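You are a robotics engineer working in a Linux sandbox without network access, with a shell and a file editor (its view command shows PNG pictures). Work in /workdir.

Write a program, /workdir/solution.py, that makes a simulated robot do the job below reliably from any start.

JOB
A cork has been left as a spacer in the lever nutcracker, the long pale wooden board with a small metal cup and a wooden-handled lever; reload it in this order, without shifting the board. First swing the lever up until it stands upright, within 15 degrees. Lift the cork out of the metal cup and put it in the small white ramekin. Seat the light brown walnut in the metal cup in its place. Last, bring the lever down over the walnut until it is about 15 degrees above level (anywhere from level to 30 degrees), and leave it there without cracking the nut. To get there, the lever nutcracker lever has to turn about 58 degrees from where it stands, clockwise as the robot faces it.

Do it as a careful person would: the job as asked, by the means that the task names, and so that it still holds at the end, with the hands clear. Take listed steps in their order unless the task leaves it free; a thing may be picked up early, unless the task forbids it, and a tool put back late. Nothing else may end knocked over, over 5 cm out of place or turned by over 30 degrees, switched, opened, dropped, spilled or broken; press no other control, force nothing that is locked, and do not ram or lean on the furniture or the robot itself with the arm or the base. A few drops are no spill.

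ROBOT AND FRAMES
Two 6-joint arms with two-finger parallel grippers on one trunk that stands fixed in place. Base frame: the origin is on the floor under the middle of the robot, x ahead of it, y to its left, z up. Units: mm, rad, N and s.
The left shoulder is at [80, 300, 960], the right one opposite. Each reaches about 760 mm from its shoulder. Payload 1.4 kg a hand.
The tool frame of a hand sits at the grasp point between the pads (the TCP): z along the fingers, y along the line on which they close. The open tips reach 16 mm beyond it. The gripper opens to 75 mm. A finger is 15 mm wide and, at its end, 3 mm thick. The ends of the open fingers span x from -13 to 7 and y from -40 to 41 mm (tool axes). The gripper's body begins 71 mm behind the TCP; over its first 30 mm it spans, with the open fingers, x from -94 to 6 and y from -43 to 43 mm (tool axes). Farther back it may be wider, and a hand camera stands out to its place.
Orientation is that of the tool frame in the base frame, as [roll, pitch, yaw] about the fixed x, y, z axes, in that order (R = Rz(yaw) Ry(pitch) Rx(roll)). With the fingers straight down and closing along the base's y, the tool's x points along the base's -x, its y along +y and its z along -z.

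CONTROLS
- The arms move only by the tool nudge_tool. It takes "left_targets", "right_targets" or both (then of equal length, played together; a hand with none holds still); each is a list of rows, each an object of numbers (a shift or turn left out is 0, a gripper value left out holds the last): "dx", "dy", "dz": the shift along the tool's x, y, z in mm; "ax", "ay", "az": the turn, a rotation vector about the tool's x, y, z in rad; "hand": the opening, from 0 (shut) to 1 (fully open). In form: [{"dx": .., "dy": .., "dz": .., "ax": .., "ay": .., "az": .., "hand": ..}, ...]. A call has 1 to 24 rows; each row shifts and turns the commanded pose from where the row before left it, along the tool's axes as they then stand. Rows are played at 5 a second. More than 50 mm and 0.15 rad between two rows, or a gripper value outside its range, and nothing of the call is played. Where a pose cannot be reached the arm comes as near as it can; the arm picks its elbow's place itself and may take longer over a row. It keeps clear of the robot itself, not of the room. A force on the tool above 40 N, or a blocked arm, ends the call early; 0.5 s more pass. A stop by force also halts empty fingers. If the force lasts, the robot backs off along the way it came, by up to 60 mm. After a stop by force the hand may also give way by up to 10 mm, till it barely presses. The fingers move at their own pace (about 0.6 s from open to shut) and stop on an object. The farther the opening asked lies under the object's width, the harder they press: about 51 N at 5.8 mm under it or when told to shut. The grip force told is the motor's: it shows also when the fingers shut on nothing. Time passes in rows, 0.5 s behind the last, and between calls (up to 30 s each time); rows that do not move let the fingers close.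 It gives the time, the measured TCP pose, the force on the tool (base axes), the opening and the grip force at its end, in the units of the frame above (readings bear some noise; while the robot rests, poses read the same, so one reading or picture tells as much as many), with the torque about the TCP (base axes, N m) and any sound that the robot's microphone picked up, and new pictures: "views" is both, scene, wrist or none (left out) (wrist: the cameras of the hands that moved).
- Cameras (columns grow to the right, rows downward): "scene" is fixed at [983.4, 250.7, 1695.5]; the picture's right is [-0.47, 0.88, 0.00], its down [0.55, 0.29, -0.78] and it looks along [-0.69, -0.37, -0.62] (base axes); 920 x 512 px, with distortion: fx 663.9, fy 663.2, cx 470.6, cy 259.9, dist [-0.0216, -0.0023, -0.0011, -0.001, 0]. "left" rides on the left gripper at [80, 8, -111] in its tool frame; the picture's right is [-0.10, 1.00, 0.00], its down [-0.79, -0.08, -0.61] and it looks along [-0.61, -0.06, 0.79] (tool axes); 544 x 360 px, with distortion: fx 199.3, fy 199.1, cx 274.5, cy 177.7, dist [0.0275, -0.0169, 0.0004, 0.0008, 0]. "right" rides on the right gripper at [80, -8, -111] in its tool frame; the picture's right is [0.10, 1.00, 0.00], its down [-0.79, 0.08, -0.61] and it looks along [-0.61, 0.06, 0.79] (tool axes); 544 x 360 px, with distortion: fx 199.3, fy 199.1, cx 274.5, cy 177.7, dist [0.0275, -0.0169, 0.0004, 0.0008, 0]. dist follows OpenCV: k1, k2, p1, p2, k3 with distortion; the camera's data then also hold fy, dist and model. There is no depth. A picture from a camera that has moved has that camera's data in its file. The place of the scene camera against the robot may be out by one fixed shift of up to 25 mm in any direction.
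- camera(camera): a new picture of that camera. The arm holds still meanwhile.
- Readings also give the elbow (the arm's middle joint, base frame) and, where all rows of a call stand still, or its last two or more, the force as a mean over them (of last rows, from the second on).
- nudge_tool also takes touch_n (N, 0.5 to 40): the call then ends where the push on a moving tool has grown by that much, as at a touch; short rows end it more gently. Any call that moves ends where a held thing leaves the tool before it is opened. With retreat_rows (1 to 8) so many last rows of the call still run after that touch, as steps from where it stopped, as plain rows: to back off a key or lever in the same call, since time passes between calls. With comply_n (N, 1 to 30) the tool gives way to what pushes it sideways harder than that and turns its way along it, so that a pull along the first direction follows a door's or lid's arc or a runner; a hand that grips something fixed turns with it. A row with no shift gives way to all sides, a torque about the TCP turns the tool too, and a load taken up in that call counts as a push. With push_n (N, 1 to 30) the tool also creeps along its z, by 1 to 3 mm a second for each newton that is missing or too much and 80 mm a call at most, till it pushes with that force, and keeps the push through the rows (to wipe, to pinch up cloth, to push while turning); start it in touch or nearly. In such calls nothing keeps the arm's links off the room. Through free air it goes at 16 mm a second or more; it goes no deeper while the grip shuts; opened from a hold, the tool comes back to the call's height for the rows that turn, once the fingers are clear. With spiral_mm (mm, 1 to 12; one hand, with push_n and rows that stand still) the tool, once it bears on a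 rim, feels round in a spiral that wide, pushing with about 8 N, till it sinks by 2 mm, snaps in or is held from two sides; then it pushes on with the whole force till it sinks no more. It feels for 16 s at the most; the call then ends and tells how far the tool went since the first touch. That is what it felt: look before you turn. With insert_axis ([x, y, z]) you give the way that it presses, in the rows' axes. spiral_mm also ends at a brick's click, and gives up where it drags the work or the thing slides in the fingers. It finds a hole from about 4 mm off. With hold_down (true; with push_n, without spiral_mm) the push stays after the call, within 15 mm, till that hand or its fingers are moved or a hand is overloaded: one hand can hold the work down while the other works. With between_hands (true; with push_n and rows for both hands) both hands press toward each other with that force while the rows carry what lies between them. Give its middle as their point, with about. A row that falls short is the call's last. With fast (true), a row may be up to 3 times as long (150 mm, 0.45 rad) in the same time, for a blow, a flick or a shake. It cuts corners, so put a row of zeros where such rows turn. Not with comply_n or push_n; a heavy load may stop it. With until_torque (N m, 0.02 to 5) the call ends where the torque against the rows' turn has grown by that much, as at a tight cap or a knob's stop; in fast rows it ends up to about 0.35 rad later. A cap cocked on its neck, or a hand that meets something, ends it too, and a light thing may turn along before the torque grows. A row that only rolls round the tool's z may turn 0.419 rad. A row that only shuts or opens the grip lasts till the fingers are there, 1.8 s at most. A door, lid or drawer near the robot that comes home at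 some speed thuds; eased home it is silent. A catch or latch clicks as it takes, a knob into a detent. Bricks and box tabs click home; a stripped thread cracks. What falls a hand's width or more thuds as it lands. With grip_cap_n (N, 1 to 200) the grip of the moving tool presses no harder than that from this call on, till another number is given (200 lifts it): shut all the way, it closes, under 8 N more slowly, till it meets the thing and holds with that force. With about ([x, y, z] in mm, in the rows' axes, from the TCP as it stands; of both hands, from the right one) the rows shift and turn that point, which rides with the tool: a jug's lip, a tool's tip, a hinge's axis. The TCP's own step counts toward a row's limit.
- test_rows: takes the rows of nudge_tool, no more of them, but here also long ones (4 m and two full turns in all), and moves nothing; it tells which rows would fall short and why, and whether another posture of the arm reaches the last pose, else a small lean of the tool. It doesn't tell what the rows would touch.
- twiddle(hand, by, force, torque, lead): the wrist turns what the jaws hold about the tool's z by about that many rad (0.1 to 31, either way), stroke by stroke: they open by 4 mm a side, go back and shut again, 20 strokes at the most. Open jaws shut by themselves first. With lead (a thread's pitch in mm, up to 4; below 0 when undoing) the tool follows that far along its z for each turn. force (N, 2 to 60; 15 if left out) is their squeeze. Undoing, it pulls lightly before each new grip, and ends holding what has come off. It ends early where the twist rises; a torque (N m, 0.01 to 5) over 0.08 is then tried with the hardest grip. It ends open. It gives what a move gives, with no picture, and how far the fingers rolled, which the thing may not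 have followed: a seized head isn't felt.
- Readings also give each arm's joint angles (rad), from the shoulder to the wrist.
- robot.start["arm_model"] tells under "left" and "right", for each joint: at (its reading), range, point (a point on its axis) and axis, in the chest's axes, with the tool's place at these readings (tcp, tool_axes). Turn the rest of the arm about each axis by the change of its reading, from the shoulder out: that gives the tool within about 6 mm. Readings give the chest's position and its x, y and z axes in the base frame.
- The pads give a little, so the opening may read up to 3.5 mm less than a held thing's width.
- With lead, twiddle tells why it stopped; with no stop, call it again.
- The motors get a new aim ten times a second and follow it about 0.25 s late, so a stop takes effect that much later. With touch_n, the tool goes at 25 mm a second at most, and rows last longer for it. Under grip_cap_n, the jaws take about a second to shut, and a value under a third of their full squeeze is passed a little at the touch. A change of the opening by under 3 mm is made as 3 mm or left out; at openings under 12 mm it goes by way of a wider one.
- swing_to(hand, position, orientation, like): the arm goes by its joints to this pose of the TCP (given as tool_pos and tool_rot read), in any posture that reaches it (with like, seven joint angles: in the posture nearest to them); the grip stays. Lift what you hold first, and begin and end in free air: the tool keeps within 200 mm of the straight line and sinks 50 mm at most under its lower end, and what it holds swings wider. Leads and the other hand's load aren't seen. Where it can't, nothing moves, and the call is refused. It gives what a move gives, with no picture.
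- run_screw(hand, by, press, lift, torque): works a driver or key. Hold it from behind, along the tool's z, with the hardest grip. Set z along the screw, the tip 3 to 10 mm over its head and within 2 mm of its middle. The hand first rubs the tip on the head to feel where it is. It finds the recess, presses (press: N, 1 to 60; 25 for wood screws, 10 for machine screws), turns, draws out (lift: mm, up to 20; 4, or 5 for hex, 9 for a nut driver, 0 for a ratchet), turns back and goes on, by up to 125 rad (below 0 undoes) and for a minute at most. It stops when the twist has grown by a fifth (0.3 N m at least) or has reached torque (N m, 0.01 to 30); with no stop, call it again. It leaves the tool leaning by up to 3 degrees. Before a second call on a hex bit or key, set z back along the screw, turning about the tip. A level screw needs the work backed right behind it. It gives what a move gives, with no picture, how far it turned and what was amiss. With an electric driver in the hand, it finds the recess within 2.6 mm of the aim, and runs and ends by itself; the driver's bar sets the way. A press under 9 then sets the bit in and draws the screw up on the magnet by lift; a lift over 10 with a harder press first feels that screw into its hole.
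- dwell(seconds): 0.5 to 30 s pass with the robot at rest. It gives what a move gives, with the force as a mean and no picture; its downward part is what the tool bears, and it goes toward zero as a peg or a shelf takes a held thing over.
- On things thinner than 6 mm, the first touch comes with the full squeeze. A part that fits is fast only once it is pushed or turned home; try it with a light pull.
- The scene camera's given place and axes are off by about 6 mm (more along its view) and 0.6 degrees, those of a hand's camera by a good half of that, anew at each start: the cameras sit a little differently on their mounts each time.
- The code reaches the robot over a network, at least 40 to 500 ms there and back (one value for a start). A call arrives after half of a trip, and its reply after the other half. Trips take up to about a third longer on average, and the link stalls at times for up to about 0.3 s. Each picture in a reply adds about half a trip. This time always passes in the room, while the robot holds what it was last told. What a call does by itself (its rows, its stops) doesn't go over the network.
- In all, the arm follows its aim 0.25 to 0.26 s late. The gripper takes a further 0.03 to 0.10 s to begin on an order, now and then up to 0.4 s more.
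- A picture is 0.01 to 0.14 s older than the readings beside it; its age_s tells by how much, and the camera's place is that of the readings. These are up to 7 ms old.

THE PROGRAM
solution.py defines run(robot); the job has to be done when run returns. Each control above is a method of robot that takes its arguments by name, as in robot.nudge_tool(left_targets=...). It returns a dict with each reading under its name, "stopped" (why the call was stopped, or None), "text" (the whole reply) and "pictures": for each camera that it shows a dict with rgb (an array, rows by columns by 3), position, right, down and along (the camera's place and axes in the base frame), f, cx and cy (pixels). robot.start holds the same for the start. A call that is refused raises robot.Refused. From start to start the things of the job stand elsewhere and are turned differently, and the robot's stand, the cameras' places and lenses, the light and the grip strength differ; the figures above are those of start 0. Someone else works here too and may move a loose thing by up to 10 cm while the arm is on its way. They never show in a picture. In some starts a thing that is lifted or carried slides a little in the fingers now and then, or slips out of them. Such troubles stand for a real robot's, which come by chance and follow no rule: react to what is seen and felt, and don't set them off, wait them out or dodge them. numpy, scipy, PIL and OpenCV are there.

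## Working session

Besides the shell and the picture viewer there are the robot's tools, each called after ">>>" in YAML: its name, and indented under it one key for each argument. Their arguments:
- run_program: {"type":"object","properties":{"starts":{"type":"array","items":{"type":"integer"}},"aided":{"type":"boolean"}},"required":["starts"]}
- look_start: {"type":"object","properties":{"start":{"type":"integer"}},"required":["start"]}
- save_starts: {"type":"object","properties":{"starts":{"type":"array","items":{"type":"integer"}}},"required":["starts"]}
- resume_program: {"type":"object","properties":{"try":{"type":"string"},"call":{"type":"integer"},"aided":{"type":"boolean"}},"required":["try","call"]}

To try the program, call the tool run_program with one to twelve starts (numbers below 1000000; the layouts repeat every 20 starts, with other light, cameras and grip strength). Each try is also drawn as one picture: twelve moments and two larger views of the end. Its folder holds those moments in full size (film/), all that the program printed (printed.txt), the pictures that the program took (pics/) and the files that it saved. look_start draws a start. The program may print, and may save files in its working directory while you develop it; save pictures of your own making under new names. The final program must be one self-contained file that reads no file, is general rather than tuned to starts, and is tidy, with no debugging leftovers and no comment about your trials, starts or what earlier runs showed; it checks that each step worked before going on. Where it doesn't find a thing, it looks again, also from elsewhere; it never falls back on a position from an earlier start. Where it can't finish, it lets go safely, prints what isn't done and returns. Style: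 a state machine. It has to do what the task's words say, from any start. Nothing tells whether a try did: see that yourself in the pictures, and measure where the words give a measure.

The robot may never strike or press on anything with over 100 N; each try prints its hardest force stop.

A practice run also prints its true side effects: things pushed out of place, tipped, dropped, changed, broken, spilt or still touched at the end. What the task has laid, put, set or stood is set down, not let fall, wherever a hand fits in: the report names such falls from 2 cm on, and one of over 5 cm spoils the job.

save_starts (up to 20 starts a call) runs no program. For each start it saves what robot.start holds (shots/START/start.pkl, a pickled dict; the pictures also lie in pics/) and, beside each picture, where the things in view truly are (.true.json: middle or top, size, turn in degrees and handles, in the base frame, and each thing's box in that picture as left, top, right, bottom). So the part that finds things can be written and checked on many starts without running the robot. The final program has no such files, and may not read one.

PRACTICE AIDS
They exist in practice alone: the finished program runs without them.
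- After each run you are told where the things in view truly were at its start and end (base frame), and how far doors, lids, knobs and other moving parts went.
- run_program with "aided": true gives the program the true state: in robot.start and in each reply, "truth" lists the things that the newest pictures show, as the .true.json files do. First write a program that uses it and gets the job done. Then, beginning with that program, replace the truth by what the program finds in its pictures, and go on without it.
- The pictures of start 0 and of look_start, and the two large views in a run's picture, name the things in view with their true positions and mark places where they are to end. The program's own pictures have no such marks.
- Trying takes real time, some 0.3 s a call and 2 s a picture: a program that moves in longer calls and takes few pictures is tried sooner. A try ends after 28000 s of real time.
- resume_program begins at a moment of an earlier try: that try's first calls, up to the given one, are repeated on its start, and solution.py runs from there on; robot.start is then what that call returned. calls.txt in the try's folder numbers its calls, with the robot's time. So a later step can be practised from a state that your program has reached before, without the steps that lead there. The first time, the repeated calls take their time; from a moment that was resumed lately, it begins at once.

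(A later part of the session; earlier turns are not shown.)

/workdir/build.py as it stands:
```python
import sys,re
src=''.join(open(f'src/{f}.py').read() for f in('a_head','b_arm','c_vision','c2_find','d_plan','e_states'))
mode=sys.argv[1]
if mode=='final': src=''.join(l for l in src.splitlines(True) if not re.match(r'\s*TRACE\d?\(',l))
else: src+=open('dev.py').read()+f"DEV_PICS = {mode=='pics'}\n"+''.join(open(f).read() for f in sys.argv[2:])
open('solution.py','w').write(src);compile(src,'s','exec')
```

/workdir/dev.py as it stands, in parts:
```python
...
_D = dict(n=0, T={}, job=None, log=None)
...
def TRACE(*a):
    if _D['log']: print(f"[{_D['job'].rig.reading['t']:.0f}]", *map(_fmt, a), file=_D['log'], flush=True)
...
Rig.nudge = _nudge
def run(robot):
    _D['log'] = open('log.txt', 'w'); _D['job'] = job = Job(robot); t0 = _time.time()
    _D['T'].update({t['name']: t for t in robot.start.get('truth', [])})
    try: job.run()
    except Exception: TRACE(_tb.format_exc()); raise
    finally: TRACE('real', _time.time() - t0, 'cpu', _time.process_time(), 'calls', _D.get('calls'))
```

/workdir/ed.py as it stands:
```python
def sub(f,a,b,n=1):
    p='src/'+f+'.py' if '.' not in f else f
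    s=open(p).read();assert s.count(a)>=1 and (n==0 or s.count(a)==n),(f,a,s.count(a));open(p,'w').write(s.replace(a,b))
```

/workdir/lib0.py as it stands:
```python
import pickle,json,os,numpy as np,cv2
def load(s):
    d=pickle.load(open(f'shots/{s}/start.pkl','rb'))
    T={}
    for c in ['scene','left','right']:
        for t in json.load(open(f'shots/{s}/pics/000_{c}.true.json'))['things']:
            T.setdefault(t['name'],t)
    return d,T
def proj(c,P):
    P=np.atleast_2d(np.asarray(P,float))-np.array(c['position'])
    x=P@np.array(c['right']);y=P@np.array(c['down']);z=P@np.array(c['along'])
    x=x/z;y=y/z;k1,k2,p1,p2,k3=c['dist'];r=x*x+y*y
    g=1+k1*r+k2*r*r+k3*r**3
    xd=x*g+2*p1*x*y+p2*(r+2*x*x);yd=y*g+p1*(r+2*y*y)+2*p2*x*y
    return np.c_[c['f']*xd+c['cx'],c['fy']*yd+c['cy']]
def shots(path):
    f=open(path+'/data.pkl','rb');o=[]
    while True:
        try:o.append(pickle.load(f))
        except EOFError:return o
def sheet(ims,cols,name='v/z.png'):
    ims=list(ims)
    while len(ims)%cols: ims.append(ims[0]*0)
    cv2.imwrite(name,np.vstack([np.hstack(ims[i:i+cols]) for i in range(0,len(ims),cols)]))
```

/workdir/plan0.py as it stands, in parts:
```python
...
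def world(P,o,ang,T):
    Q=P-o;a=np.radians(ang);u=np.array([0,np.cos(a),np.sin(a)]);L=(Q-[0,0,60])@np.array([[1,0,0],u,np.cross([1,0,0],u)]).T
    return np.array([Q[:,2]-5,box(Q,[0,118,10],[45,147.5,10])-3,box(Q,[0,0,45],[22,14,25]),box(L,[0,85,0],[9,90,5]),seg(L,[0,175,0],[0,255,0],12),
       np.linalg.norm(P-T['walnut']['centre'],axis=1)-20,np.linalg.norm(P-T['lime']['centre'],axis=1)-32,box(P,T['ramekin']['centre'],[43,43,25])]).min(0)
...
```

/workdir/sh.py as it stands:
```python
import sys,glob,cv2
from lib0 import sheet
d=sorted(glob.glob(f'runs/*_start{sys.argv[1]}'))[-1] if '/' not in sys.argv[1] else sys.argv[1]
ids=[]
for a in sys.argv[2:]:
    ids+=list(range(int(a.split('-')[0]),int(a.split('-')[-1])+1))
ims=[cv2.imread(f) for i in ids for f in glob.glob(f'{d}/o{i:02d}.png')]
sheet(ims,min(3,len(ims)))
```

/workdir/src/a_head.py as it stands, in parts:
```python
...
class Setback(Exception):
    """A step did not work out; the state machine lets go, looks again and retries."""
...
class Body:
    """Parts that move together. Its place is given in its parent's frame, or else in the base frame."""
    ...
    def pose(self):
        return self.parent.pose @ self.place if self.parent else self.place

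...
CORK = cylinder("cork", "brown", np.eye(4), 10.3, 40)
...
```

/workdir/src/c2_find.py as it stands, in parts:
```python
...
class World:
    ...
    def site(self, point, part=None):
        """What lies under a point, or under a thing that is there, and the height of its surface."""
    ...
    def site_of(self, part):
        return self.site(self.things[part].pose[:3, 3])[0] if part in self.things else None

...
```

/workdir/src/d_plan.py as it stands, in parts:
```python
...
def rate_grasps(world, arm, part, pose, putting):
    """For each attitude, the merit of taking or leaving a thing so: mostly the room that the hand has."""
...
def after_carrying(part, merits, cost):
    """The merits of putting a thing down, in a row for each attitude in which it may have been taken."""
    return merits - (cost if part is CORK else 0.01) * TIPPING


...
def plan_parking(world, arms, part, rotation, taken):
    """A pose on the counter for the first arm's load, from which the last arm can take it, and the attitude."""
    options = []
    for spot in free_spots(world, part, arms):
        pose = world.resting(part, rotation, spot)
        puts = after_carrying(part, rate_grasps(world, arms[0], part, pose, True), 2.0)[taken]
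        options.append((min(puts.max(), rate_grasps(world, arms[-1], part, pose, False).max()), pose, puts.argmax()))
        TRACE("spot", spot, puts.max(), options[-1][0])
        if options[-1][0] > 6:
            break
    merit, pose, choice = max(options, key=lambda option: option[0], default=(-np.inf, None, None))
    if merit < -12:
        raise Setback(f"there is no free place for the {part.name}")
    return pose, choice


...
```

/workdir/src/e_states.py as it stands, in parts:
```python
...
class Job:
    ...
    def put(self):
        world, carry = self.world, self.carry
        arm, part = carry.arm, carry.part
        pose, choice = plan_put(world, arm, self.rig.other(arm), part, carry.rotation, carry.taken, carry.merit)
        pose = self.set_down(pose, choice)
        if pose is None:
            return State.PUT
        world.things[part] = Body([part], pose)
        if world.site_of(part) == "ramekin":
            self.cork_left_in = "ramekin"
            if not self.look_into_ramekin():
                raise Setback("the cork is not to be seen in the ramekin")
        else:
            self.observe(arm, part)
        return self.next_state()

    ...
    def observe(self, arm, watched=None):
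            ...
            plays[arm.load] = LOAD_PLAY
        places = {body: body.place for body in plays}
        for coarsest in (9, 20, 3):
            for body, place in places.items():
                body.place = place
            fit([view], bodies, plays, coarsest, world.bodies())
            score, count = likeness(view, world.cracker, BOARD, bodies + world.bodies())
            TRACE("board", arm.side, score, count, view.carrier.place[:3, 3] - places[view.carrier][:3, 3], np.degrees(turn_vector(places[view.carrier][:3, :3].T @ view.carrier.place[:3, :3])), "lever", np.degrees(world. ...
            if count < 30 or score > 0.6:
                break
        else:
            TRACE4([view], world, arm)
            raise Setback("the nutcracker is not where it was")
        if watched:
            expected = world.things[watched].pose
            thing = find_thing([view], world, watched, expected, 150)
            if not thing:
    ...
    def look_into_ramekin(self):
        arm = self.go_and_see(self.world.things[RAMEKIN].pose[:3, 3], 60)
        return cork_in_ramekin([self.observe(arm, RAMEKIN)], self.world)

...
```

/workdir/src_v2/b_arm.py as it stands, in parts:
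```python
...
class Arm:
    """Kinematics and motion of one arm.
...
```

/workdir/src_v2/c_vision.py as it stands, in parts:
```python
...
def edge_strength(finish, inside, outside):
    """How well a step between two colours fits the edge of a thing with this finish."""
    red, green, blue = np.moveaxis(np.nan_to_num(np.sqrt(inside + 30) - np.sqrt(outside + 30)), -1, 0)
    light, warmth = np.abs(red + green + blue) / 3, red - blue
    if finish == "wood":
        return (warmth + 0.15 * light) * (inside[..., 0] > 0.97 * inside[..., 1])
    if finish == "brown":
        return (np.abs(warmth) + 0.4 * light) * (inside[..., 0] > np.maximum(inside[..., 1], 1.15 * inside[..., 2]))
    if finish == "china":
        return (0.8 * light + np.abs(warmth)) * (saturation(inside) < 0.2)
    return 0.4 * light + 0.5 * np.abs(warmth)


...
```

```bash
cd /workdir && ./lg 17 | grep -v ' \.\. ' | sed 's/ERR pivot \[[^]]*\]//' | cut -c1-170 | tail -n +121; python sh.py 17 6 9 16 17 33 38 51 52 54
```

```text
[463]   o48  lever -0.39 ramekin [-6.8 -4.3  0.5] walnut [-8.1 -1.2  1.2] cork [-17.8  -2.3  -0.2]
[480] at right [-0.8 -0.6  4.9] pinch [ 561.1 -297.9  931. ] w 51.80 [0.1, 2.0, 8.5] cork=[589.0, 211.0, 934.0]/0 walnut=[570.0, -296.0, 924.0]/22
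[485] gripped right [3.1 2.1 0.4] pinch [ 565.1 -295.1  926.5] w 29.60 [0.8, 1.8, 3.8] cork=[589.0, 211.0, 934.0]/0 walnut=[574.0, -297.0, 924.0]/19
[490] ===== PUT
[490] put 1.22 -inf
[494] board right 0.98 77 [ 1.8 -1.8 -1.8] [-1.1 -0.2 -0. ] lever 93.60
[494]   o51  lever -0.39 ramekin [-6.8 -4.3  0.5] cork [-17.8  -2.3  -0.2] load [-7.8 -2.4 -0.2]
[508] board right 0.91 77 [-0.5  3.8  2. ] [-0.5  0.2 -0.5] lever 92.84
[508]   o52  lever -0.39 ramekin [-6.8 -4.3  0.5] cork [-17.8  -2.3  -0.2] load [-7.7 -1.   0.1]
[508] correction [-2.7  3.7  1.2] [2.2 0.2 9.1] [ 0.6 -0.7 -0.3]
[528] down right [ 0.2 -0.6  3.7] pinch [ 650.6 -154.9  955.2] w 30.00 [2.0, 1.2, 2.0] cork=[589.0, 211.0, 934.0]/0 walnut=[660.0, -157.0, 953.0]/18
[531] released right [2.1 0.2 5.6] pinch [ 652.6 -154.   957.2] w 38.90 [-0.4, 0.1, 1.7] cork=[589.0, 211.0, 934.0]/0 walnut=[662.0, -156.0, 949.0]/19
[547] board right 0.96 85 [ 0.7 -3.4 -2.1] [ 0.1 -0.2  0.5] lever 93.61
[547] match walnut [ 651.3 -160.5  950.3] 0.61
[547]   o55  lever -0.59 ramekin [-6.8 -4.3  0.5] cork [-17.8  -2.3  -0.2] walnut [-9.7 -3.5  1.3]
[547] ===== LOWER_LEVER
[547] hold [14.1 20.1  9.6] [-0.2  0.9  1.   0.2 -0.8 -0.5]
[560] board left 0.74 109 [-5.4  1.9 -0.1] [-0.8 -0.4 -0.1] lever 93.85
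[560]   o56  lever 0.15 ramekin [-6.8 -4.3  0.5] cork [-17.8  -2.3  -0.2] walnut [-9.7 -3.5  1.3]
[578] held left [ -1.6   3.4 -10.2] pinch [631.6  57.8 928.1] w 0.00 [1.1, 0.1, 24.0] cork=[589.0, 211.0, 934.0]/0 walnut=[661.0, -157.0, 949.0]/22
[585] board right 0.00 0 [ 0.2 -1.3  2.2] [-0.2  1.1 -0.3] lever 93.80
[585]   o58  lever -0.20 ramekin [-6.8 -4.3  0.5] cork [-17.8  -2.3  -0.2] walnut [-9.7 -3.5  1.3]
[641] board left 0.52 109 [-2.8 -1.8  0.4] [-0.7 -0.  -0.1] lever 17.45
[641] board left 0.52 109 [-2.8 -1.8  0.4] [-0.7 -0.  -0.1] lever 17.46
[641] board left 0.52 109 [-2.7 -1.8  0.3] [-0.7 -0.  -0.1] lever 17.46
[641]   o59  lever -0.44 ramekin [-6.8 -4.3  0.5] cork [-17.8  -2.3  -0.2] walnut [-9.7 -3.5  1.3]
[641] SETBACK the nutcracker is not where it was
[641] ===== RECOVER
[641] ===== SURVEY
[658] match ramekin [568.8 212.1 934.4] 0.95
[658] match walnut [ 646.8 -156.4  949.8] 0.88
[658]   o64  lever -0.61 ramekin [-4.7 -2.1  1.7] walnut [-9.5 -0.7  0.4] yaw 0.17 clutter [ 618.  -453.2  933.2]r37 [ 0.2  1.1 -1.6  2.1 -1.2  1.2] [-0.5  1.7 -1.4  3.3 
[658] mouth 0.60 468.16 12.15
[658] real 950.65 cpu 39.66 calls 328
```

View /workdir/v/z.png

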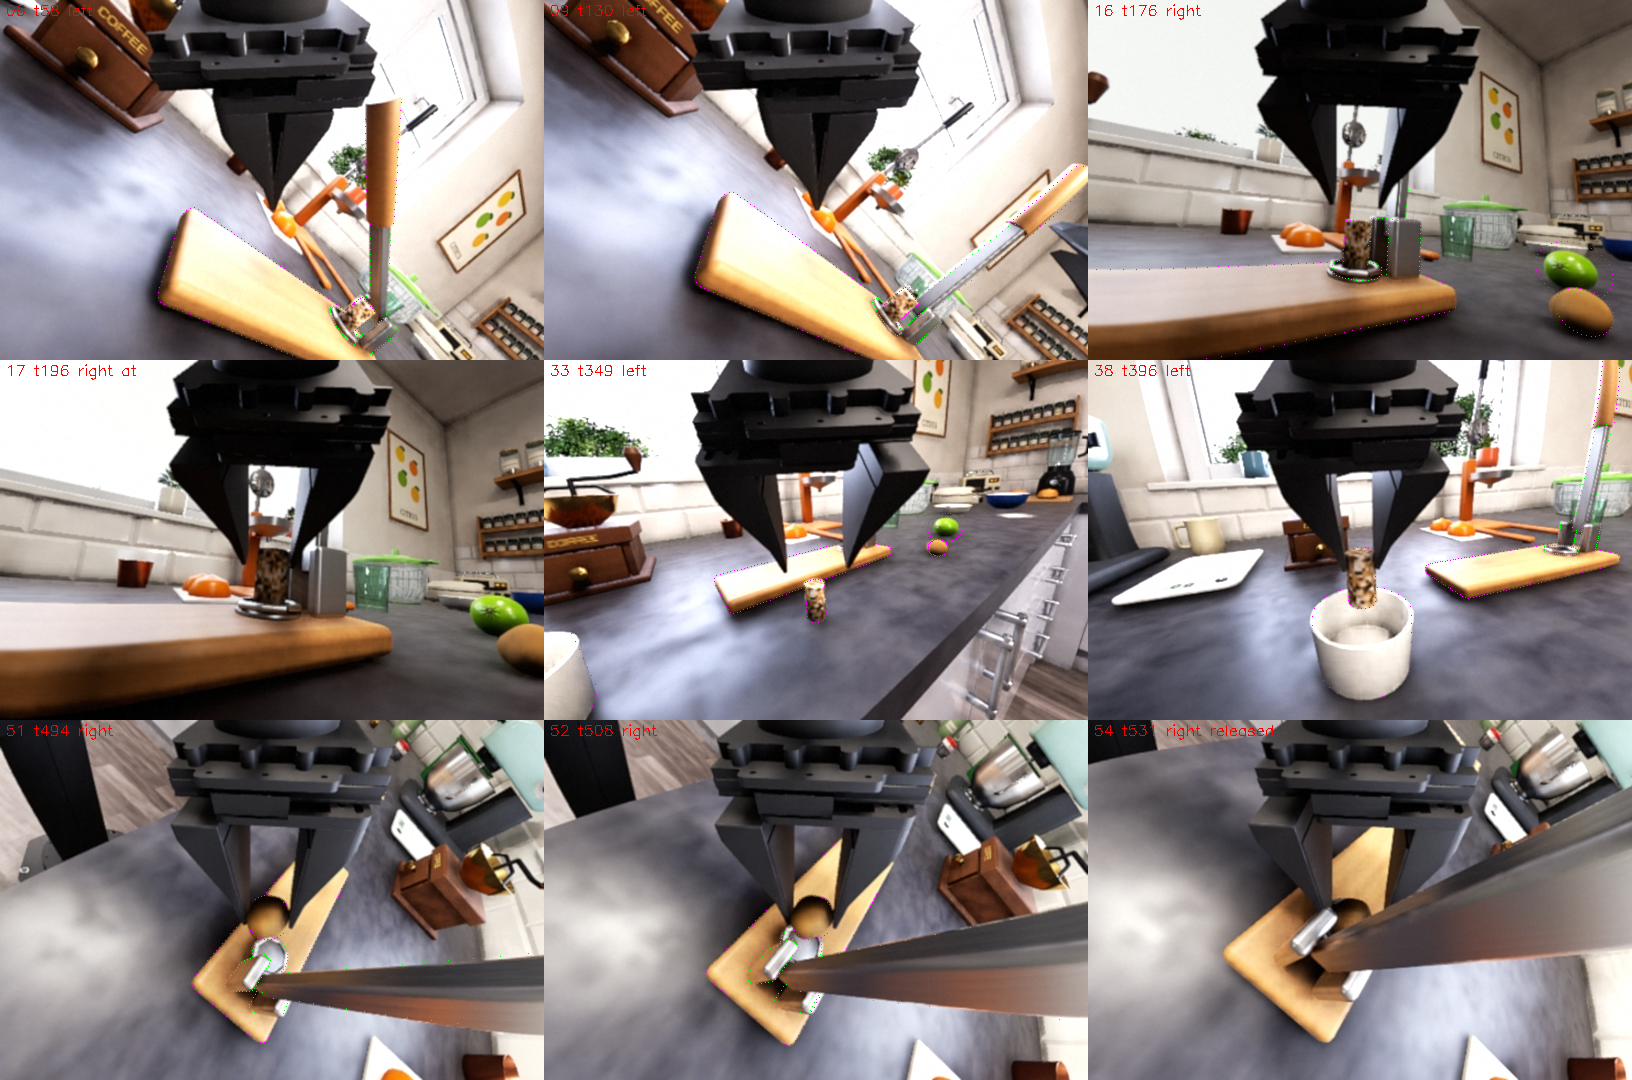

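```bash
cd /workdir && python - <<'E'
from ed import sub
sub('c_vision','''        return (warmth + 0.15 * light) * (inside[..., 0] > 0.97 * inside[..., 1])
''','''        glaring = inside.min(-1) > 215
        return np.where(glaring, np.maximum(warmth, 0.15 * (red + green + blue)),
                        (warmth + 0.15 * light) * (inside[..., 0] > 0.97 * inside[..., 1]))
''')
sub('e_states','''        world.things[part] = Body([part], pose)
        if world.site_of(part) == "ramekin":
            self.cork_left_in = "ramekin"
            if not self.look_into_ramekin():
                raise Setback("the cork is not to be seen in the ramekin")
        else:
''','''        if world.site(pose[:3, 3])[0] == "ramekin":
            self.cork_left_in = "ramekin"
            cork = self.look_into_ramekin()
            if not cork:
                raise Setback("the cork is not to be seen in the ramekin")
            world.things[CORK] = cork
        else:
            world.things[part] = Body([part], pose)
''')
sub('e_states','count < 30 or score > 0.6','count < 30 or score > 0.55')
sub('d_plan','''        puts = after_carrying(part, rate_grasps(world, arms[0], part, pose, True), 2.0)[taken]
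        options.append((min(puts.max(), rate_grasps(world, arms[-1], part, pose, False).max()), pose, puts.argmax()))
        TRACE("spot", spot, puts.max(), options[-1][0])
        if options[-1][0] > 6:
''','''        puts = after_carrying(part, rate_grasps(world, arms[0], part, pose, True), 1.2)[taken]
        worse, better = sorted([puts.max(), rate_grasps(world, arms[-1], part, pose, False).max()])
        options.append((0.7 * worse + 0.3 * better, pose, puts.argmax()))
        TRACE("spot", spot, puts.max(), options[-1][0])
        if options[-1][0] > 8:
''')
sub('dev.py','''def run(robot):''','''_fo = Arm.follow
def _follow(s, path, pace):
    import sys
    try: _fo(s, path, pace)
    finally:
        with open('joints.pkl', 'ab') as f: _pk.dump((_D.get('calls'), s.rig.reading['t'], s.side, sys._getframe(1).f_code.co_name, s.command, s.joints, sys._getframe(1).f_locals.get('wanted'), s.pose, sys._getframe(1).f_locals.get('goal')), f)
Arm.follow = _follow
_sf = Arm.set_fingers
def _set_fingers(s, *a):
    _sf(s, *a)
    with open('joints.pkl', 'ab') as f: _pk.dump((_D.get('calls'), s.rig.reading['t'], s.side, 'fingers', s.command, s.joints, None, s.pose, None), f)
Arm.set_fingers = _set_fingers
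def run(robot):''')
E
python build.py pics
```

```text
(no output)
```

>>> run_program:
  starts: [17,1,3,6,8,11]
  aided: true

```text
start 17: the program ran to its end; ended at 523 s after 258 calls; force stops 0; side effects: none; picture: runs/012_start17/film.png
truly, at the start (base frame, mm): lever nutcracker lever middle [660.0, -62.0, 1046.0], turned to -30.0 degrees (shut -95.0, open 6.0); bottle cork middle [660.0, -156.0, 955.0], turned 90.0 degrees; ramekin middle [578.0, 213.0, 933.0], turned -138.0 degrees; walnut middle [570.0, -296.0, 924.0], turned -124.0 degrees; nutcracker cup top [660.0, -156.0, 935.0], turned 180.0 degrees; lime middle [620.0, -448.0, 933.0], turned 90.0 degrees; top baking drawer middle [687.0, 450.0, 781.0], slid to 0.0 (shut 0.0, open 430.0); lever nutcracker middle [660.0, -76.0, 945.0], turned 180.0 degrees; bench cloth middle [598.0, 622.0, 911.0], its own corners [[707.0, 529.0, 911.0], [692.0, 726.0, 911.0], [494.0, 712.0, 911.0], [509.0, 515.0, 911.0]], 100% lying open; kitchen scale tare button middle [784.0, 395.0, 929.0], slid to -0.0 (shut 0.0, open 2.0); third baking drawer middle [686.0, 450.0, 636.0], slid to 0.0 (shut 0.0, open 430.0); medium mixing bowl middle [652.0, -327.0, 557.0], turned -94.0 degrees; juice glass middle [790.0, -458.0, 953.0], turned 90.0 degrees; bowl cupboard right door middle [490.0, -499.0, 511.0], turned to 0.0 degrees (shut 0.0, open 95.0); bowl cupboard left door middle [490.0, -101.0, 511.0], turned to 0.0 degrees (shut 0.0, open 95.0)
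truly, at the end (base frame, mm): lever nutcracker lever middle [660.0, -50.0, 1019.0], turned to -19.0 degrees (shut -95.0, open 6.0); bottle cork middle [584.0, 212.0, 934.0], turned 171.0 degrees; ramekin middle [578.0, 213.0, 933.0], turned -138.0 degrees; walnut middle [663.0, -157.0, 949.0], turned -87.0 degrees; nutcracker cup top [660.0, -156.0, 935.0], turned -180.0 degrees; lever nutcracker middle [660.0, -76.0, 945.0], turned -180.0 degrees; lime middle [620.0, -448.0, 933.0], turned 90.0 degrees
truly, parts that move: lever nutcracker lever turns from -95 (shut) to 6 (open) degrees: -30 at the start, -94.2 to -19 on the way, -19 at the end; top baking drawer slides from 0 (shut) to 430 (open) mm: 0 at the start, 0 to 0 on the way, 0 at the end; kitchen scale tare button slides from 0 (shut) to 2 (open) mm: -0 at the start, -0 to -0 on the way, -0 at the end; third baking drawer slides from 0 (shut) to 430 (open) mm: 0 at the start, 0 to 0 on the way, 0 at the end; bowl cupboard right door turns from 0 (shut) to 95 (open) degrees: 0 at the start, 0 to 0 on the way, 0 at the end; bowl cupboard left door turns from 0 (shut) to 95 (open) degrees: 0 at the start, 0 to 0 on the way, 0 at the end; hand coffee mill crank turns from 0 (shut) to 360 (open) degrees: -0 at the start, -0 to -0 on the way, -0 at the end; lever orange press lever turns from -80 (shut) to 16 (open) degrees: -80 at the start, -80 to -80 on the way, -80 at the end

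start 1: the program ran to its end; ended at 361 s after 216 calls; force stops 0; side effects: none; picture: runs/012_start1/film.png
truly, at the start (base frame, mm): lever nutcracker lever middle [560.0, 86.0, 1046.0], turned to -30.0 degrees (shut -95.0, open 6.0); bottle cork middle [560.0, -8.0, 955.0], turned 90.0 degrees; ramekin middle [646.0, 284.0, 933.0], turned 170.0 degrees; walnut middle [475.0, 32.0, 924.0], turned -92.0 degrees; nutcracker cup top [560.0, -8.0, 935.0], turned 180.0 degrees; lime middle [520.0, -300.0, 933.0], turned 90.0 degrees; top baking drawer middle [587.0, 450.0, 781.0], slid to 0.0 (shut 0.0, open 430.0); lever nutcracker middle [560.0, 72.0, 945.0], turned 180.0 degrees; bench cloth middle [498.0, 622.0, 911.0], its own corners [[607.0, 529.0, 911.0], [592.0, 726.0, 911.0], [394.0, 712.0, 911.0], [409.0, 515.0, 911.0]], 100% lying open; juice glass middle [690.0, -310.0, 953.0], turned 90.0 degrees; kitchen scale tare button middle [684.0, 395.0, 929.0], slid to -0.0 (shut 0.0, open 2.0); third baking drawer middle [586.0, 450.0, 636.0], slid to 0.0 (shut 0.0, open 430.0); medium mixing bowl middle [552.0, -327.0, 557.0], turned -94.0 degrees; bowl cupboard right door middle [390.0, -499.0, 511.0], turned to 0.0 degrees (shut 0.0, open 95.0); bowl cupboard left door middle [390.0, -101.0, 511.0], turned to 0.0 degrees (shut 0.0, open 95.0)
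truly, at the end (base frame, mm): lever nutcracker lever middle [560.0, 101.0, 1012.0], turned to -16.3 degrees (shut -95.0, open 6.0); bottle cork middle [660.0, 285.0, 934.0], turned 161.0 degrees; ramekin middle [646.0, 284.0, 933.0], turned 170.0 degrees; walnut middle [566.0, -10.0, 950.0], turned 4.0 degrees; nutcracker cup top [560.0, -8.0, 935.0], turned -180.0 degrees; lime middle [520.0, -300.0, 933.0], turned 90.0 degrees; lever nutcracker middle [560.0, 72.0, 945.0], turned -180.0 degrees; juice glass middle [690.0, -310.0, 953.0], turned 90.0 degrees; kitchen scale tare button middle [684.0, 395.0, 929.0], slid to -0.0 (shut 0.0, open 2.0); hand coffee mill crank middle [801.0, 160.0, 1108.0], turned to -0.0 degrees (shut 0.0, open 360.0)
truly, parts that move: lever nutcracker lever turns from -95 (shut) to 6 (open) degrees: -30 at the start, -94.6 to -16.3 on the way, -16.3 at the end; top baking drawer slides from 0 (shut) to 430 (open) mm: 0 at the start, 0 to 0 on the way, 0 at the end; kitchen scale tare button slides from 0 (shut) to 2 (open) mm: -0 at the start, -0 to -0 on the way, -0 at the end; third baking drawer slides from 0 (shut) to 430 (open) mm: 0 at the start, 0 to 0 on the way, 0 at the end; bowl cupboard right door turns from 0 (shut) to 95 (open) degrees: 0 at the start, 0 to 0 on the way, 0 at the end; bowl cupboard left door turns from 0 (shut) to 95 (open) degrees: 0 at the start, 0 to 0 on the way, 0 at the end; hand coffee mill crank turns from 0 (shut) to 360 (open) degrees: -0 at the start, -0 to -0 on the way, -0 at the end; lever orange press lever turns from -80 (shut) to 16 (open) degrees: -80 at the start, -80 to -80 on the way, -80 at the end

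start 3: the program ran to its end; ended at 324 s after 199 calls; force stops 0; side effects: none; picture: runs/012_start3/film.png
truly, at the start (base frame, mm): lever nutcracker lever middle [510.0, -62.0, 1046.0], turned to -29.9 degrees (shut -95.0, open 6.0); bottle cork middle [510.0, -156.0, 955.0], turned 90.0 degrees; ramekin middle [483.0, 194.0, 933.0], turned -107.0 degrees; walnut middle [390.0, -213.0, 924.0], turned 132.0 degrees; nutcracker cup top [510.0, -156.0, 935.0], turned 180.0 degrees; lime middle [470.0, -448.0, 933.0], turned 90.0 degrees; bench cloth middle [448.0, 622.0, 911.0], its own corners [[557.0, 529.0, 911.0], [542.0, 726.0, 911.0], [344.0, 712.0, 911.0], [359.0, 515.0, 911.0]], 100% lying open; top baking drawer middle [537.0, 450.0, 781.0], slid to 0.0 (shut 0.0, open 430.0); juice glass middle [640.0, -458.0, 953.0], turned 90.0 degrees; coffee mill drawer middle [728.0, 230.0, 950.0], turned -90.0 degrees; lever nutcracker middle [510.0, -76.0, 945.0], turned 180.0 degrees
truly, at the end (base frame, mm): lever nutcracker lever middle [511.0, -48.0, 1014.0], turned to -16.8 degrees (shut -95.0, open 6.0); bottle cork middle [492.0, 192.0, 934.0], turned 145.0 degrees; ramekin middle [483.0, 194.0, 933.0], turned -107.0 degrees; walnut middle [512.0, -154.0, 949.0], turned 164.0 degrees; nutcracker cup top [511.0, -156.0, 935.0], turned -180.0 degrees; lever nutcracker middle [511.0, -76.0, 945.0], turned -180.0 degrees; lime middle [470.0, -448.0, 933.0], turned 90.0 degrees; hand coffee mill crank middle [751.0, 160.0, 1108.0], turned to -0.0 degrees (shut 0.0, open 360.0); kitchen scale tare button middle [634.0, 395.0, 929.0], slid to -0.0 (shut 0.0, open 2.0); juice glass middle [640.0, -458.0, 953.0], turned 90.0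 degrees; coffee mill drawer middle [728.0, 230.0, 950.0], turned -90.0 degrees
truly, parts that move: lever nutcracker lever turns from -95 (shut) to 6 (open) degrees: -29.9 at the start, -94.5 to -16.8 on the way, -16.8 at the end; top baking drawer slides from 0 (shut) to 430 (open) mm: 0 at the start, 0 to 0 on the way, 0 at the end; hand coffee mill crank turns from 0 (shut) to 360 (open) degrees: -0 at the start, -0 to -0 on the way, -0 at the end; kitchen scale tare button slides from 0 (shut) to 2 (open) mm: -0 at the start, -0 to -0 on the way, -0 at the end; lever orange press lever turns from -80 (shut) to 16 (open) degrees: -80 at the start, -80 to -80 on the way, -80 at the end; bowl cupboard left door turns from 0 (shut) to 95 (open) degrees: 0 at the start, 0 to 0 on the way, 0 at the end

start 6: the program ran to its end; ended at 401 s after 250 calls; force stops 0; side effects: none; picture: runs/012_start6/film.png
truly, at the start (base frame, mm): lever nutcracker lever middle [560.0, -137.0, 1046.0], turned to -29.8 degrees (shut -95.0, open 6.0); bottle cork middle [560.0, -231.0, 955.0], turned 90.0 degrees; ramekin middle [556.0, 123.0, 933.0], turned 57.0 degrees; walnut middle [398.0, -268.0, 924.0], turned -78.0 degrees; nutcracker cup top [560.0, -231.0, 935.0], turned -180.0 degrees; lever nutcracker middle [560.0, -151.0, 945.0], turned -180.0 degrees; top baking drawer middle [587.0, 400.0, 781.0], slid to 0.0 (shut 0.0, open 430.0); bench cloth middle [498.0, 572.0, 911.0], its own corners [[607.0, 479.0, 911.0], [592.0, 676.0, 911.0], [394.0, 662.0, 911.0], [409.0, 465.0, 911.0]], 100% lying open; lime middle [520.0, -523.0, 933.0], turned 90.0 degrees; kitchen scale tare button middle [684.0, 345.0, 929.0], slid to -0.0 (shut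 0.0, open 2.0); third baking drawer middle [586.0, 400.0, 636.0], slid to 0.0 (shut 0.0, open 430.0); bowl cupboard left door middle [390.0, -151.0, 511.0], turned to 0.0 degrees (shut 0.0, open 95.0)
truly, at the end (base frame, mm): lever nutcracker lever middle [563.0, -123.0, 1010.0], turned to -15.4 degrees (shut -95.0, open 6.0); bottle cork middle [562.0, 120.0, 934.0], turned -174.0 degrees; ramekin middle [556.0, 123.0, 933.0], turned 57.0 degrees; walnut middle [572.0, -233.0, 950.0], turned 10.0 degrees; nutcracker cup top [567.0, -232.0, 935.0], turned -178.0 degrees; lever nutcracker middle [564.0, -152.0, 945.0], turned -178.0 degrees; lime middle [520.0, -523.0, 933.0], turned 90.0 degrees; kitchen scale tare button middle [684.0, 345.0, 929.0], slid to -0.0 (shut 0.0, open 2.0)
truly, parts that move: lever nutcracker lever turns from -95 (shut) to 6 (open) degrees: -29.8 at the start, -93.2 to -15.4 on the way, -15.4 at the end; top baking drawer slides from 0 (shut) to 430 (open) mm: 0 at the start, 0 to 0 on the way, 0 at the end; kitchen scale tare button slides from 0 (shut) to 2 (open) mm: -0 at the start, -0 to -0 on the way, -0 at the end; third baking drawer slides from 0 (shut) to 430 (open) mm: 0 at the start, 0 to 0 on the way, 0 at the end; bowl cupboard left door turns from 0 (shut) to 95 (open) degrees: 0 at the start, 0 to 0 on the way, 0 at the end; hand coffee mill crank turns from 0 (shut) to 360 (open) degrees: -0 at the start, -0 to -0 on the way, -0 at the end; lever orange press lever turns from -80 (shut) to 16 (open) degrees: -80 at the start, -80 to -80 on the way, -80 at the end

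start 8: the program ran to its end; ended at 563 s after 271 calls; force stops 0; side effects: none; picture: runs/012_start8/film.png
truly, at the start (base frame, mm): lever nutcracker lever middle [560.0, -97.0, 1046.0], turned to -29.9 degrees (shut -95.0, open 6.0); bottle cork middle [560.0, -191.0, 955.0], turned 90.0 degrees; ramekin middle [551.0, 138.0, 933.0], turned -38.0 degrees; walnut middle [579.0, -290.0, 924.0], turned 91.0 degrees; nutcracker cup top [560.0, -191.0, 935.0], turned -180.0 degrees; lime middle [520.0, -483.0, 933.0], turned 90.0 degrees; lever nutcracker middle [560.0, -111.0, 945.0], turned -180.0 degrees; top baking drawer middle [587.0, 450.0, 781.0], slid to 0.0 (shut 0.0, open 430.0); bench cloth middle [498.0, 622.0, 911.0], its own corners [[607.0, 529.0, 911.0], [592.0, 726.0, 911.0], [394.0, 712.0, 911.0], [409.0, 515.0, 911.0]], 100% lying open; kitchen scale tare button middle [684.0, 395.0, 929.0], slid to -0.0 (shut 0.0, open 2.0); third baking drawer middle [586.0, 450.0, 636.0], slid to 0.0 (shut 0.0, open 430.0); medium mixing bowl middle [552.0, -327.0, 557.0], turned -94.0 degrees; bowl cupboard right door middle [390.0, -499.0, 511.0], turned to 0.0 degrees (shut 0.0, open 95.0); bowl cupboard left door middle [390.0, -101.0, 511.0], turned to 0.0 degrees (shut 0.0, open 95.0); juice glass middle [690.0, -493.0, 953.0], turned 90.0 degrees
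truly, at the end (base frame, mm): lever nutcracker lever middle [563.0, -242.0, 1122.0], turned to -94.9 degrees (shut -95.0, open 6.0); bottle cork middle [563.0, 135.0, 934.0], turned -165.0 degrees; ramekin middle [551.0, 138.0, 933.0], turned -38.0 degrees; walnut middle [579.0, -290.0, 924.0], turned 91.0 degrees; nutcracker cup top [563.0, -191.0, 935.0], turned -179.0 degrees; lime middle [520.0, -483.0, 933.0], turned 90.0 degrees; bench cloth middle [498.0, 622.0, 911.0], its own corners [[607.0, 529.0, 911.0], [592.0, 726.0, 911.0], [394.0, 712.0, 911.0], [409.0, 515.0, 911.0]], 100% lying open; lever nutcracker middle [562.0, -111.0, 945.0], turned -179.0 degrees; kitchen scale tare button middle [684.0, 395.0, 929.0], slid to -0.0 (shut 0.0, open 2.0); juice glass middle [690.0, -493.0, 953.0], turned 90.0 degrees
truly, parts that move: lever nutcracker lever turns from -95 (shut) to 6 (open) degrees: -29.9 at the start, -94.9 to -29.1 on the way, -94.9 at the end; top baking drawer slides from 0 (shut) to 430 (open) mm: 0 at the start, 0 to 0 on the way, 0 at the end; kitchen scale tare button slides from 0 (shut) to 2 (open) mm: -0 at the start, -0 to -0 on the way, -0 at the end; third baking drawer slides from 0 (shut) to 430 (open) mm: 0 at the start, 0 to 0 on the way, 0 at the end; bowl cupboard right door turns from 0 (shut) to 95 (open) degrees: 0 at the start, 0 to 0 on the way, 0 at the end; bowl cupboard left door turns from 0 (shut) to 95 (open) degrees: 0 at the start, 0 to 0 on the way, 0 at the end; hand coffee mill crank turns from 0 (shut) to 360 (open) degrees: -0 at the start, -0 to -0 on the way, -0 at the end; lever orange press lever turns from -80 (shut) to 16 (open) degrees: -80 at the start, -80 to -80 on the way, -80 at the end
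PUT: the cork is not where it was
PICK: the walnut is not where it was
PICK: the walnut is not where it was
PICK: the walnut is not where it was
PICK: the walnut is not where it was
PICK: the walnut is not where it was
PICK: the walnut is not where it was
PICK: the walnut is not where it was
PICK: the walnut is not where it was
PICK: the walnut is not where it was
PICK: the walnut is not where it was
Could not finish. Not done, or not seen to be done: the walnut in the cup; the lever down over the walnut.

start 11: the program ran to its end; ended at 393 s after 212 calls; force stops 0; side effects: none; picture: runs/012_start11/film.png
truly, at the start (base frame, mm): lever nutcracker lever middle [510.0, -90.0, 1046.0], turned to -29.9 degrees (shut -95.0, open 6.0); bottle cork middle [510.0, -184.0, 955.0], turned 90.0 degrees; ramekin middle [516.0, 131.0, 933.0], turned -113.0 degrees; walnut middle [425.0, -210.0, 924.0], turned 137.0 degrees; nutcracker cup top [510.0, -184.0, 935.0], turned 180.0 degrees; lime middle [470.0, -476.0, 933.0], turned 90.0 degrees; kitchen scale tare button middle [634.0, 395.0, 929.0], slid to -0.0 (shut 0.0, open 2.0); bench cloth middle [448.0, 622.0, 911.0], its own corners [[557.0, 529.0, 911.0], [542.0, 726.0, 911.0], [344.0, 712.0, 911.0], [359.0, 515.0, 911.0]], 100% lying open; top baking drawer middle [537.0, 450.0, 781.0], slid to 0.0 (shut 0.0, open 430.0); juice glass middle [640.0, -486.0, 953.0], turned 90.0 degrees; coffee mill drawer middle [728.0, 230.0, 950.0], turned -90.0 degrees
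truly, at the end (base frame, mm): lever nutcracker lever middle [510.0, -75.0, 1012.0], turned to -16.1 degrees (shut -95.0, open 6.0); bottle cork middle [522.0, 139.0, 934.0], turned 179.0 degrees; ramekin middle [516.0, 131.0, 933.0], turned -113.0 degrees; walnut middle [510.0, -183.0, 949.0], turned -179.0 degrees; nutcracker cup top [511.0, -184.0, 935.0], turned -180.0 degrees; lever nutcracker middle [510.0, -104.0, 945.0], turned -180.0 degrees; lime middle [470.0, -476.0, 933.0], turned 90.0 degrees; hand coffee mill crank middle [751.0, 160.0, 1108.0], turned to -0.0 degrees (shut 0.0, open 360.0); kitchen scale tare button middle [634.0, 395.0, 929.0], slid to -0.0 (shut 0.0, open 2.0); coffee mill drawer middle [728.0, 230.0, 950.0], turned -90.0 degrees
truly, parts that move: lever nutcracker lever turns from -95 (shut) to 6 (open) degrees: -29.9 at the start, -94.5 to -16.1 on the way, -16.1 at the end; kitchen scale tare button slides from 0 (shut) to 2 (open) mm: -0 at the start, -0 to -0 on the way, -0 at the end; top baking drawer slides from 0 (shut) to 430 (open) mm: 0 at the start, 0 to 0 on the way, 0 at the end; hand coffee mill crank turns from 0 (shut) to 360 (open) degrees: -0 at the start, -0 to -0 on the way, -0 at the end; lever orange press lever turns from -80 (shut) to 16 (open) degrees: -80 at the start, -80 to -80 on the way, -80 at the end; bowl cupboard left door turns from 0 (shut) to 95 (open) degrees: 0 at the start, 0 to 0 on the way, 0 at the end
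```

```bash
cd /workdir && cat > lgs <<'E'
#!/bin/bash
./lg $1 | grep -v ' \.\. ' | grep -v '\] spot' | cut -c1-${2:-170}
E
chmod +x lgs; ./lg 8 | grep -v 'lever aim' | grep -v '\.\. \[' | grep -v '\] spot' | cut -c1-190 | awk '/SETBACK the walnut/{n++} n<1' | tail -n +22
```

```text
[68] held left [-2.   3.7 -6.1] pinch [541.7  22.7 930.6] w 0.00 [1.6, 0.2, 24.5] cork=[560.0, -191.0, 955.0]/0 walnut=[579.0, -290.0, 924.0]/22
[75] board right 0.89 42 [-3.8 -5.6 -2.9] [-0.6  0.9 -1.8] lever 30.01
[75]   o08 ERR pivot [ 1.7 -1.5 -2.7] lever 0.31 cork [ 0.4 -1.5 -2.8] ramekin [ 0.8 -3.6 -2. ] walnut [ 3.1 -1.9 -2.9]
[117] board left 0.94 96 [-1.   0.5 -1.2] [ 0.1 -0.3  0.9] lever 91.34
[117]   o09 ERR pivot [-1.3 -1.5 -2.7] lever -1.12 cork [-2.6 -1.5 -2.8] ramekin [ 0.8 -3.6 -2. ] walnut [ 3.1 -1.9 -2.9]
[117] ===== PICK
[117] pick cork [-inf   2.] [ 7.7 -2.8] [-inf -2.4]
[127] board right 0.68 76 [-5.8  2.3 -4.7] [-0.1  0.5 -0.1] lever 93.43
[127]     .. cork cup [ 569.5 -195.5  952.7] 0.56
[127]     .. brown 0.99
[127] match cork [ 569.5 -195.5  952.7] 0.56
[127]   o10 ERR pivot [-1.3 -1.5 -2.7] lever -1.12 cork [-1.2 -0.8 -2.1] ramekin [ 0.8 -3.6 -2. ] walnut [ 3.1 -1.9 -2.9]
[136] board right 0.69 58 [-0.4  1.1 -1.1] [-0.2 -0.2 -0. ] lever 93.73
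[136]     .. cork cup [ 565.  -192.6  952.6] 0.59
[136]     .. brown 1.00
[136] match cork [ 565.  -192.6  952.6] 0.59
[136]   o11 ERR pivot [-1.3 -1.5 -2.7] lever -1.12 cork [-0.4 -0.2 -2.3] ramekin [ 0.8 -3.6 -2. ] walnut [ 3.1 -1.9 -2.9]
[150] at right [-0.4 -0.4  0.6] pinch [ 562.1 -191.6  967.3] w 31.50 [-0.7, 0.1, -1.0] cork=[563.0, -191.0, 955.0]/0 walnut=[579.0, -290.0, 924.0]/22
[153] gripped right [-0.  -0.9  0.8] pinch [ 562.5 -192.1  967.6] w 20.90 [4.4, 2.7, -0.2] cork=[562.0, -192.0, 955.0]/0 walnut=[579.0, -290.0, 924.0]/22
[157] ===== PUT
[157] put -8.09 -5.19
[163] board right 0.66 82 [-6.5 -2.6  1.7] [ 0.5 -0.8 -0.2] lever 83.13
[163]   o14 ERR pivot [-1.3 -1.5 -2.7] lever -11.77 ramekin [ 0.8 -3.6 -2. ] walnut [ 3.1 -1.9 -2.9] load [-4.8 -1.4 -3.2]
[171] board right 0.93 76 [-13.3 -12.9   1. ] [ 6.  -3.8 -2.5] lever 83.33
[171]   o15 ERR pivot [-1.3 -1.5 -2.7] lever -11.77 ramekin [ 0.8 -3.6 -2. ] walnut [ 3.1 -1.9 -2.9] load [-17.2 -14.9   1.2]
[171] correction [0.  0.  1.3] [11.3  0.4 13.1] [0.1 0.1 1. ]
[188] down right [2.3 2.3 7.4] pinch [463.9 -27.6 950.2] w 20.90 [1.5, 1.2, 5.8] cork=[477.0, -14.0, 931.0]/9 walnut=[579.0, -290.0, 924.0]/22
[191] released right [-4.7 -2.3 -4.7] pinch [456.9 -32.3 937.8] w 38.90 [-0.1, 0.1, 1.8] cork=[475.0, -14.0, 930.0]/0 walnut=[579.0, -290.0, 924.0]/22
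[204] board right 0.81 80 [ -9.8  -8.9 -12.3] [ 2.8 -4.5 -3. ] lever 84.61
[204]     .. cork counter [472.4 -40.6 927.3] 0.47
[204] match cork None 0.00
[204]     .. cork counter [471.6 -41.1 927.4] 0.49
[204]     .. cork counter [497.1 -19.7 927.4] 0.13
[204]     .. cork counter [478.7 -37.9 917.8] 0.41
[204] match cork None 0.00
[204]   o18 ERR pivot [-1.3 -1.5 -2.7] lever -10.29 ramekin [ 0.8 -3.6 -2. ] walnut [ 3.1 -1.9 -2.9] cork [-13.2 -15.   -2.7]
[204] SETBACK the cork is not where it was
[204] ===== RECOVER
[204] ===== SURVEY
[216]     .. ramekin counter [551.9 135.2 930.8] 0.94
[216]     .. ramekin counter [642.3 251.6 930.7] 0.28
[216]     .. ramekin counter [551.8 135.2 930.8] 0.93
[216] match ramekin [551.9 135.2 930.8] 0.94
[216]     .. walnut counter [476.9 -16.4 922.2] 0.68
[216]     .. brown 0.10
[216]     .. walnut counter [491.3 -30.8 922.9] 0.30
[216]     .. walnut counter [ 583.4 -290.8  921.9] 0.89
[216]     .. brown 0.11
[216]     .. walnut counter [ 583.4 -290.8  921.9] 0.89
[216]     .. brown 0.92
[216]     .. walnut counter [ 679.9 -404.7  923. ] 0.47
[216]     .. walnut counter [500.7  -1.2 923.3] 0.04
[216] match walnut [ 583.4 -290.8  921.9] 0.89
[216]   o23 ERR pivot [ 3.1 -1.  -2.1] lever 0.03 ramekin [ 1.9 -2.7 -1.9] walnut [ 4.3 -0.8 -2.4] yaw 0.81 clutter [ 526.8 -476.7  927.9]r32 [-1.4 -0.4  0.2 -0.9  2.7 -0.1] [ 0.9 -3.6  4.4 
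[229] board left 0.98 113 [ 1.   1.3 -1.4] [-0.1 -0.4  0.3] lever 96.73
[229]     .. ramekin ramekin [554.2 136.3 931.8] 0.76
[229] match ramekin [554.2 136.3 931.8] 0.76
[229]   o24 ERR pivot [ 3.1 -1.  -2.1] lever 2.64 ramekin [ 3.2 -1.8 -1.2] walnut [ 4.3 -0.8 -2.4]
[229] mouth 0.74 251.70 0.00
[235] board right 0.92 104 [ 3.5 -0.3 -7. ] [ 0.  -0.   0.6] lever 95.30
[235]   o25 ERR pivot [ 3.1 -1.  -2.1] lever 2.64 ramekin [ 3.2 -1.8 -1.2] walnut [ 4.3 -0.8 -2.4]
[235]     .. cork counter [ 699.4 -407.3  918.4] 0.59
[235]     .. brown 1.00
[235]     .. cork counter [ 697.7 -407.   918.5] 0.59
[235]     .. cork board [ 563.2 -241.2  940.3] 0.36
[235]     .. cork counter [478.7 -16.  927.7] 0.84
[235]     .. brown 0.89
[235]     .. cork counter [478.8 -16.  927.7] 0.86
[235]     .. brown 0.89
[235]     .. cork counter [ 690.9 -279.6  918.7] 0.68
[235] match cork [478.8 -16.  927.7] 0.86
[235]   o31 ERR pivot [ 3.1 -1.  -2.1] lever 2.64 ramekin [ 3.2 -1.8 -1.2] walnut [ 4.3 -0.8 -2.4] cork [ 3.8 -2.  -2.3] yaw 0.81 clutter [ 529.7 -487.2  927.9]r39 [-1.4 -0.5  0.4 -1.1  2.7 
[235] ===== PICK
[235] pick cork [16.  15.9] [ 7.1 -3.6] [10.3  3.3]
[251] board left 0.92 79 [-0.1 -0.5 -0.1] [-0.2  0.   0. ] lever 97.54
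[251]     .. cork counter [477.1 -15.6 928.4] 0.74
[251]     .. brown 0.97
[251] match cork [477.1 -15.6 928.4] 0.74
[251]   o32 ERR pivot [ 3.1 -1.  -2.1] lever 2.64 ramekin [ 3.2 -1.8 -1.2] walnut [ 4.3 -0.8 -2.4] cork [ 3.9 -1.4 -1.4]
[261] board left 0.87 73 [ 0.3 -1.9 -1. ] [-0.3  0.2 -0.4] lever 97.54
[261]     .. cork counter [477.5 -13.9 928.3] 0.78
[261]     .. brown 0.97
[261] match cork [477.5 -13.9 928.3] 0.78
[261]   o33 ERR pivot [ 3.1 -1.  -2.1] lever 2.64 ramekin [ 3.2 -1.8 -1.2] walnut [ 4.3 -0.8 -2.4] cork [ 4.  -0.7 -1.6]
[277] at left [0.2 0.8 0.1] pinch [479.2 -13.9 942.7] w 41.20 [2.8, -1.9, 1.0] cork=[475.0, -14.0, 930.0]/0 walnut=[579.0, -290.0, 924.0]/22
[281] gripped left [-1.7  1.7 -1.1] pinch [477.3 -13.  941.4] w 20.90 [-4.0, 2.5, 0.4] cork=[475.0, -13.0, 931.0]/0 walnut=[579.0, -290.0, 924.0]/22
[285] ===== PUT
[285] put 6.66 -11.09
[288] board left 0.98 113 [-1.5 -1.1 -1.9] [ 0.2 -0.4  0.4] lever 94.97
[288]     .. ramekin ramekin [553.5 136.6 932.1] 0.65
[288] match ramekin [553.5 136.6 932.1] 0.65
[288]   o36 ERR pivot [ 3.1 -1.  -2.1] lever 2.64 ramekin [ 2.1 -0.7 -1.1] walnut [ 4.3 -0.8 -2.4] load [0.1 0.  1.4]
[295] board left 0.97 101 [ 1.   0.9 -1.4] [ 0.2 -0.2  0. ] lever 97.02
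[295]     .. ramekin ramekin [553.4 136.3 931.9] 0.66
[295] match ramekin [553.4 136.3 931.9] 0.66
[295]   o37 ERR pivot [ 3.1 -1.  -2.1] lever 2.64 ramekin [ 2.4 -1.3 -1.1] walnut [ 4.3 -0.8 -2.4] load [ 0.3 -0.3 -0.3]
[295] correction [-0.   0.   0.5] [ 3.1 -0.  20.5] [-0.  0.  1.]
[308] down left [0.7 0.2 2.4] pinch [560.1 135.8 949. ] w 20.90 [5.0, -2.3, 3.3] cork=[562.0, 135.0, 934.0]/2 walnut=[579.0, -290.0, 924.0]/22
[311] released left [-1.1  0.8 -0.6] pinch [558.3 136.5 945.9] w 28.80 [2.1, -1.3, 1.0] cork=[563.0, 135.0, 934.0]/0 walnut=[579.0, -290.0, 924.0]/22
[320] board left 0.98 113 [-1.1 -0.6 -2.7] [ 0.1 -0.9  0.4] lever 98.73
[320]     .. ramekin ramekin [553.4 135.8 931.9] 0.77
[320] match ramekin [553.4 135.8 931.9] 0.77
[320]   o40 ERR pivot [ 3.1 -1.  -2.1] lever 4.84 ramekin [ 2.1 -1.1 -1.3] walnut [ 4.3 -0.8 -2.4]
[320] mouth 0.73 252.16 21.71
[320] ===== PICK
[320] pick walnut [-inf -0.2] [-inf 12.5] [-inf -0.3]
[329] board right 0.97 84 [ 5.3 -3.4 -7.6] [-0.  -2.2 -0.1] lever 97.74
[329]     .. walnut counter [ 577.8 -294.9  922.9] 0.61
[329] match walnut None 0.00
[329]     .. walnut counter [ 577.7 -295.   922.9] 0.61
[329]     .. walnut counter [ 577.4 -295.4  923. ] 0.61
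[329]     .. walnut counter [ 512.1 -246.   945.1] 0.27
[329] match walnut None 0.00
[329]   o41 ERR pivot [ 3.1 -1.  -2.1] lever 2.84 ramekin [ 2.1 -1.1 -1.3] walnut [ 4.3 -0.8 -2.4] cork [-9.9  1.9 -2.1]
```

```bash
cd /workdir && python sh.py 8 8 10 11 14 15 18 25 40 41
```

```text
(no output)
```

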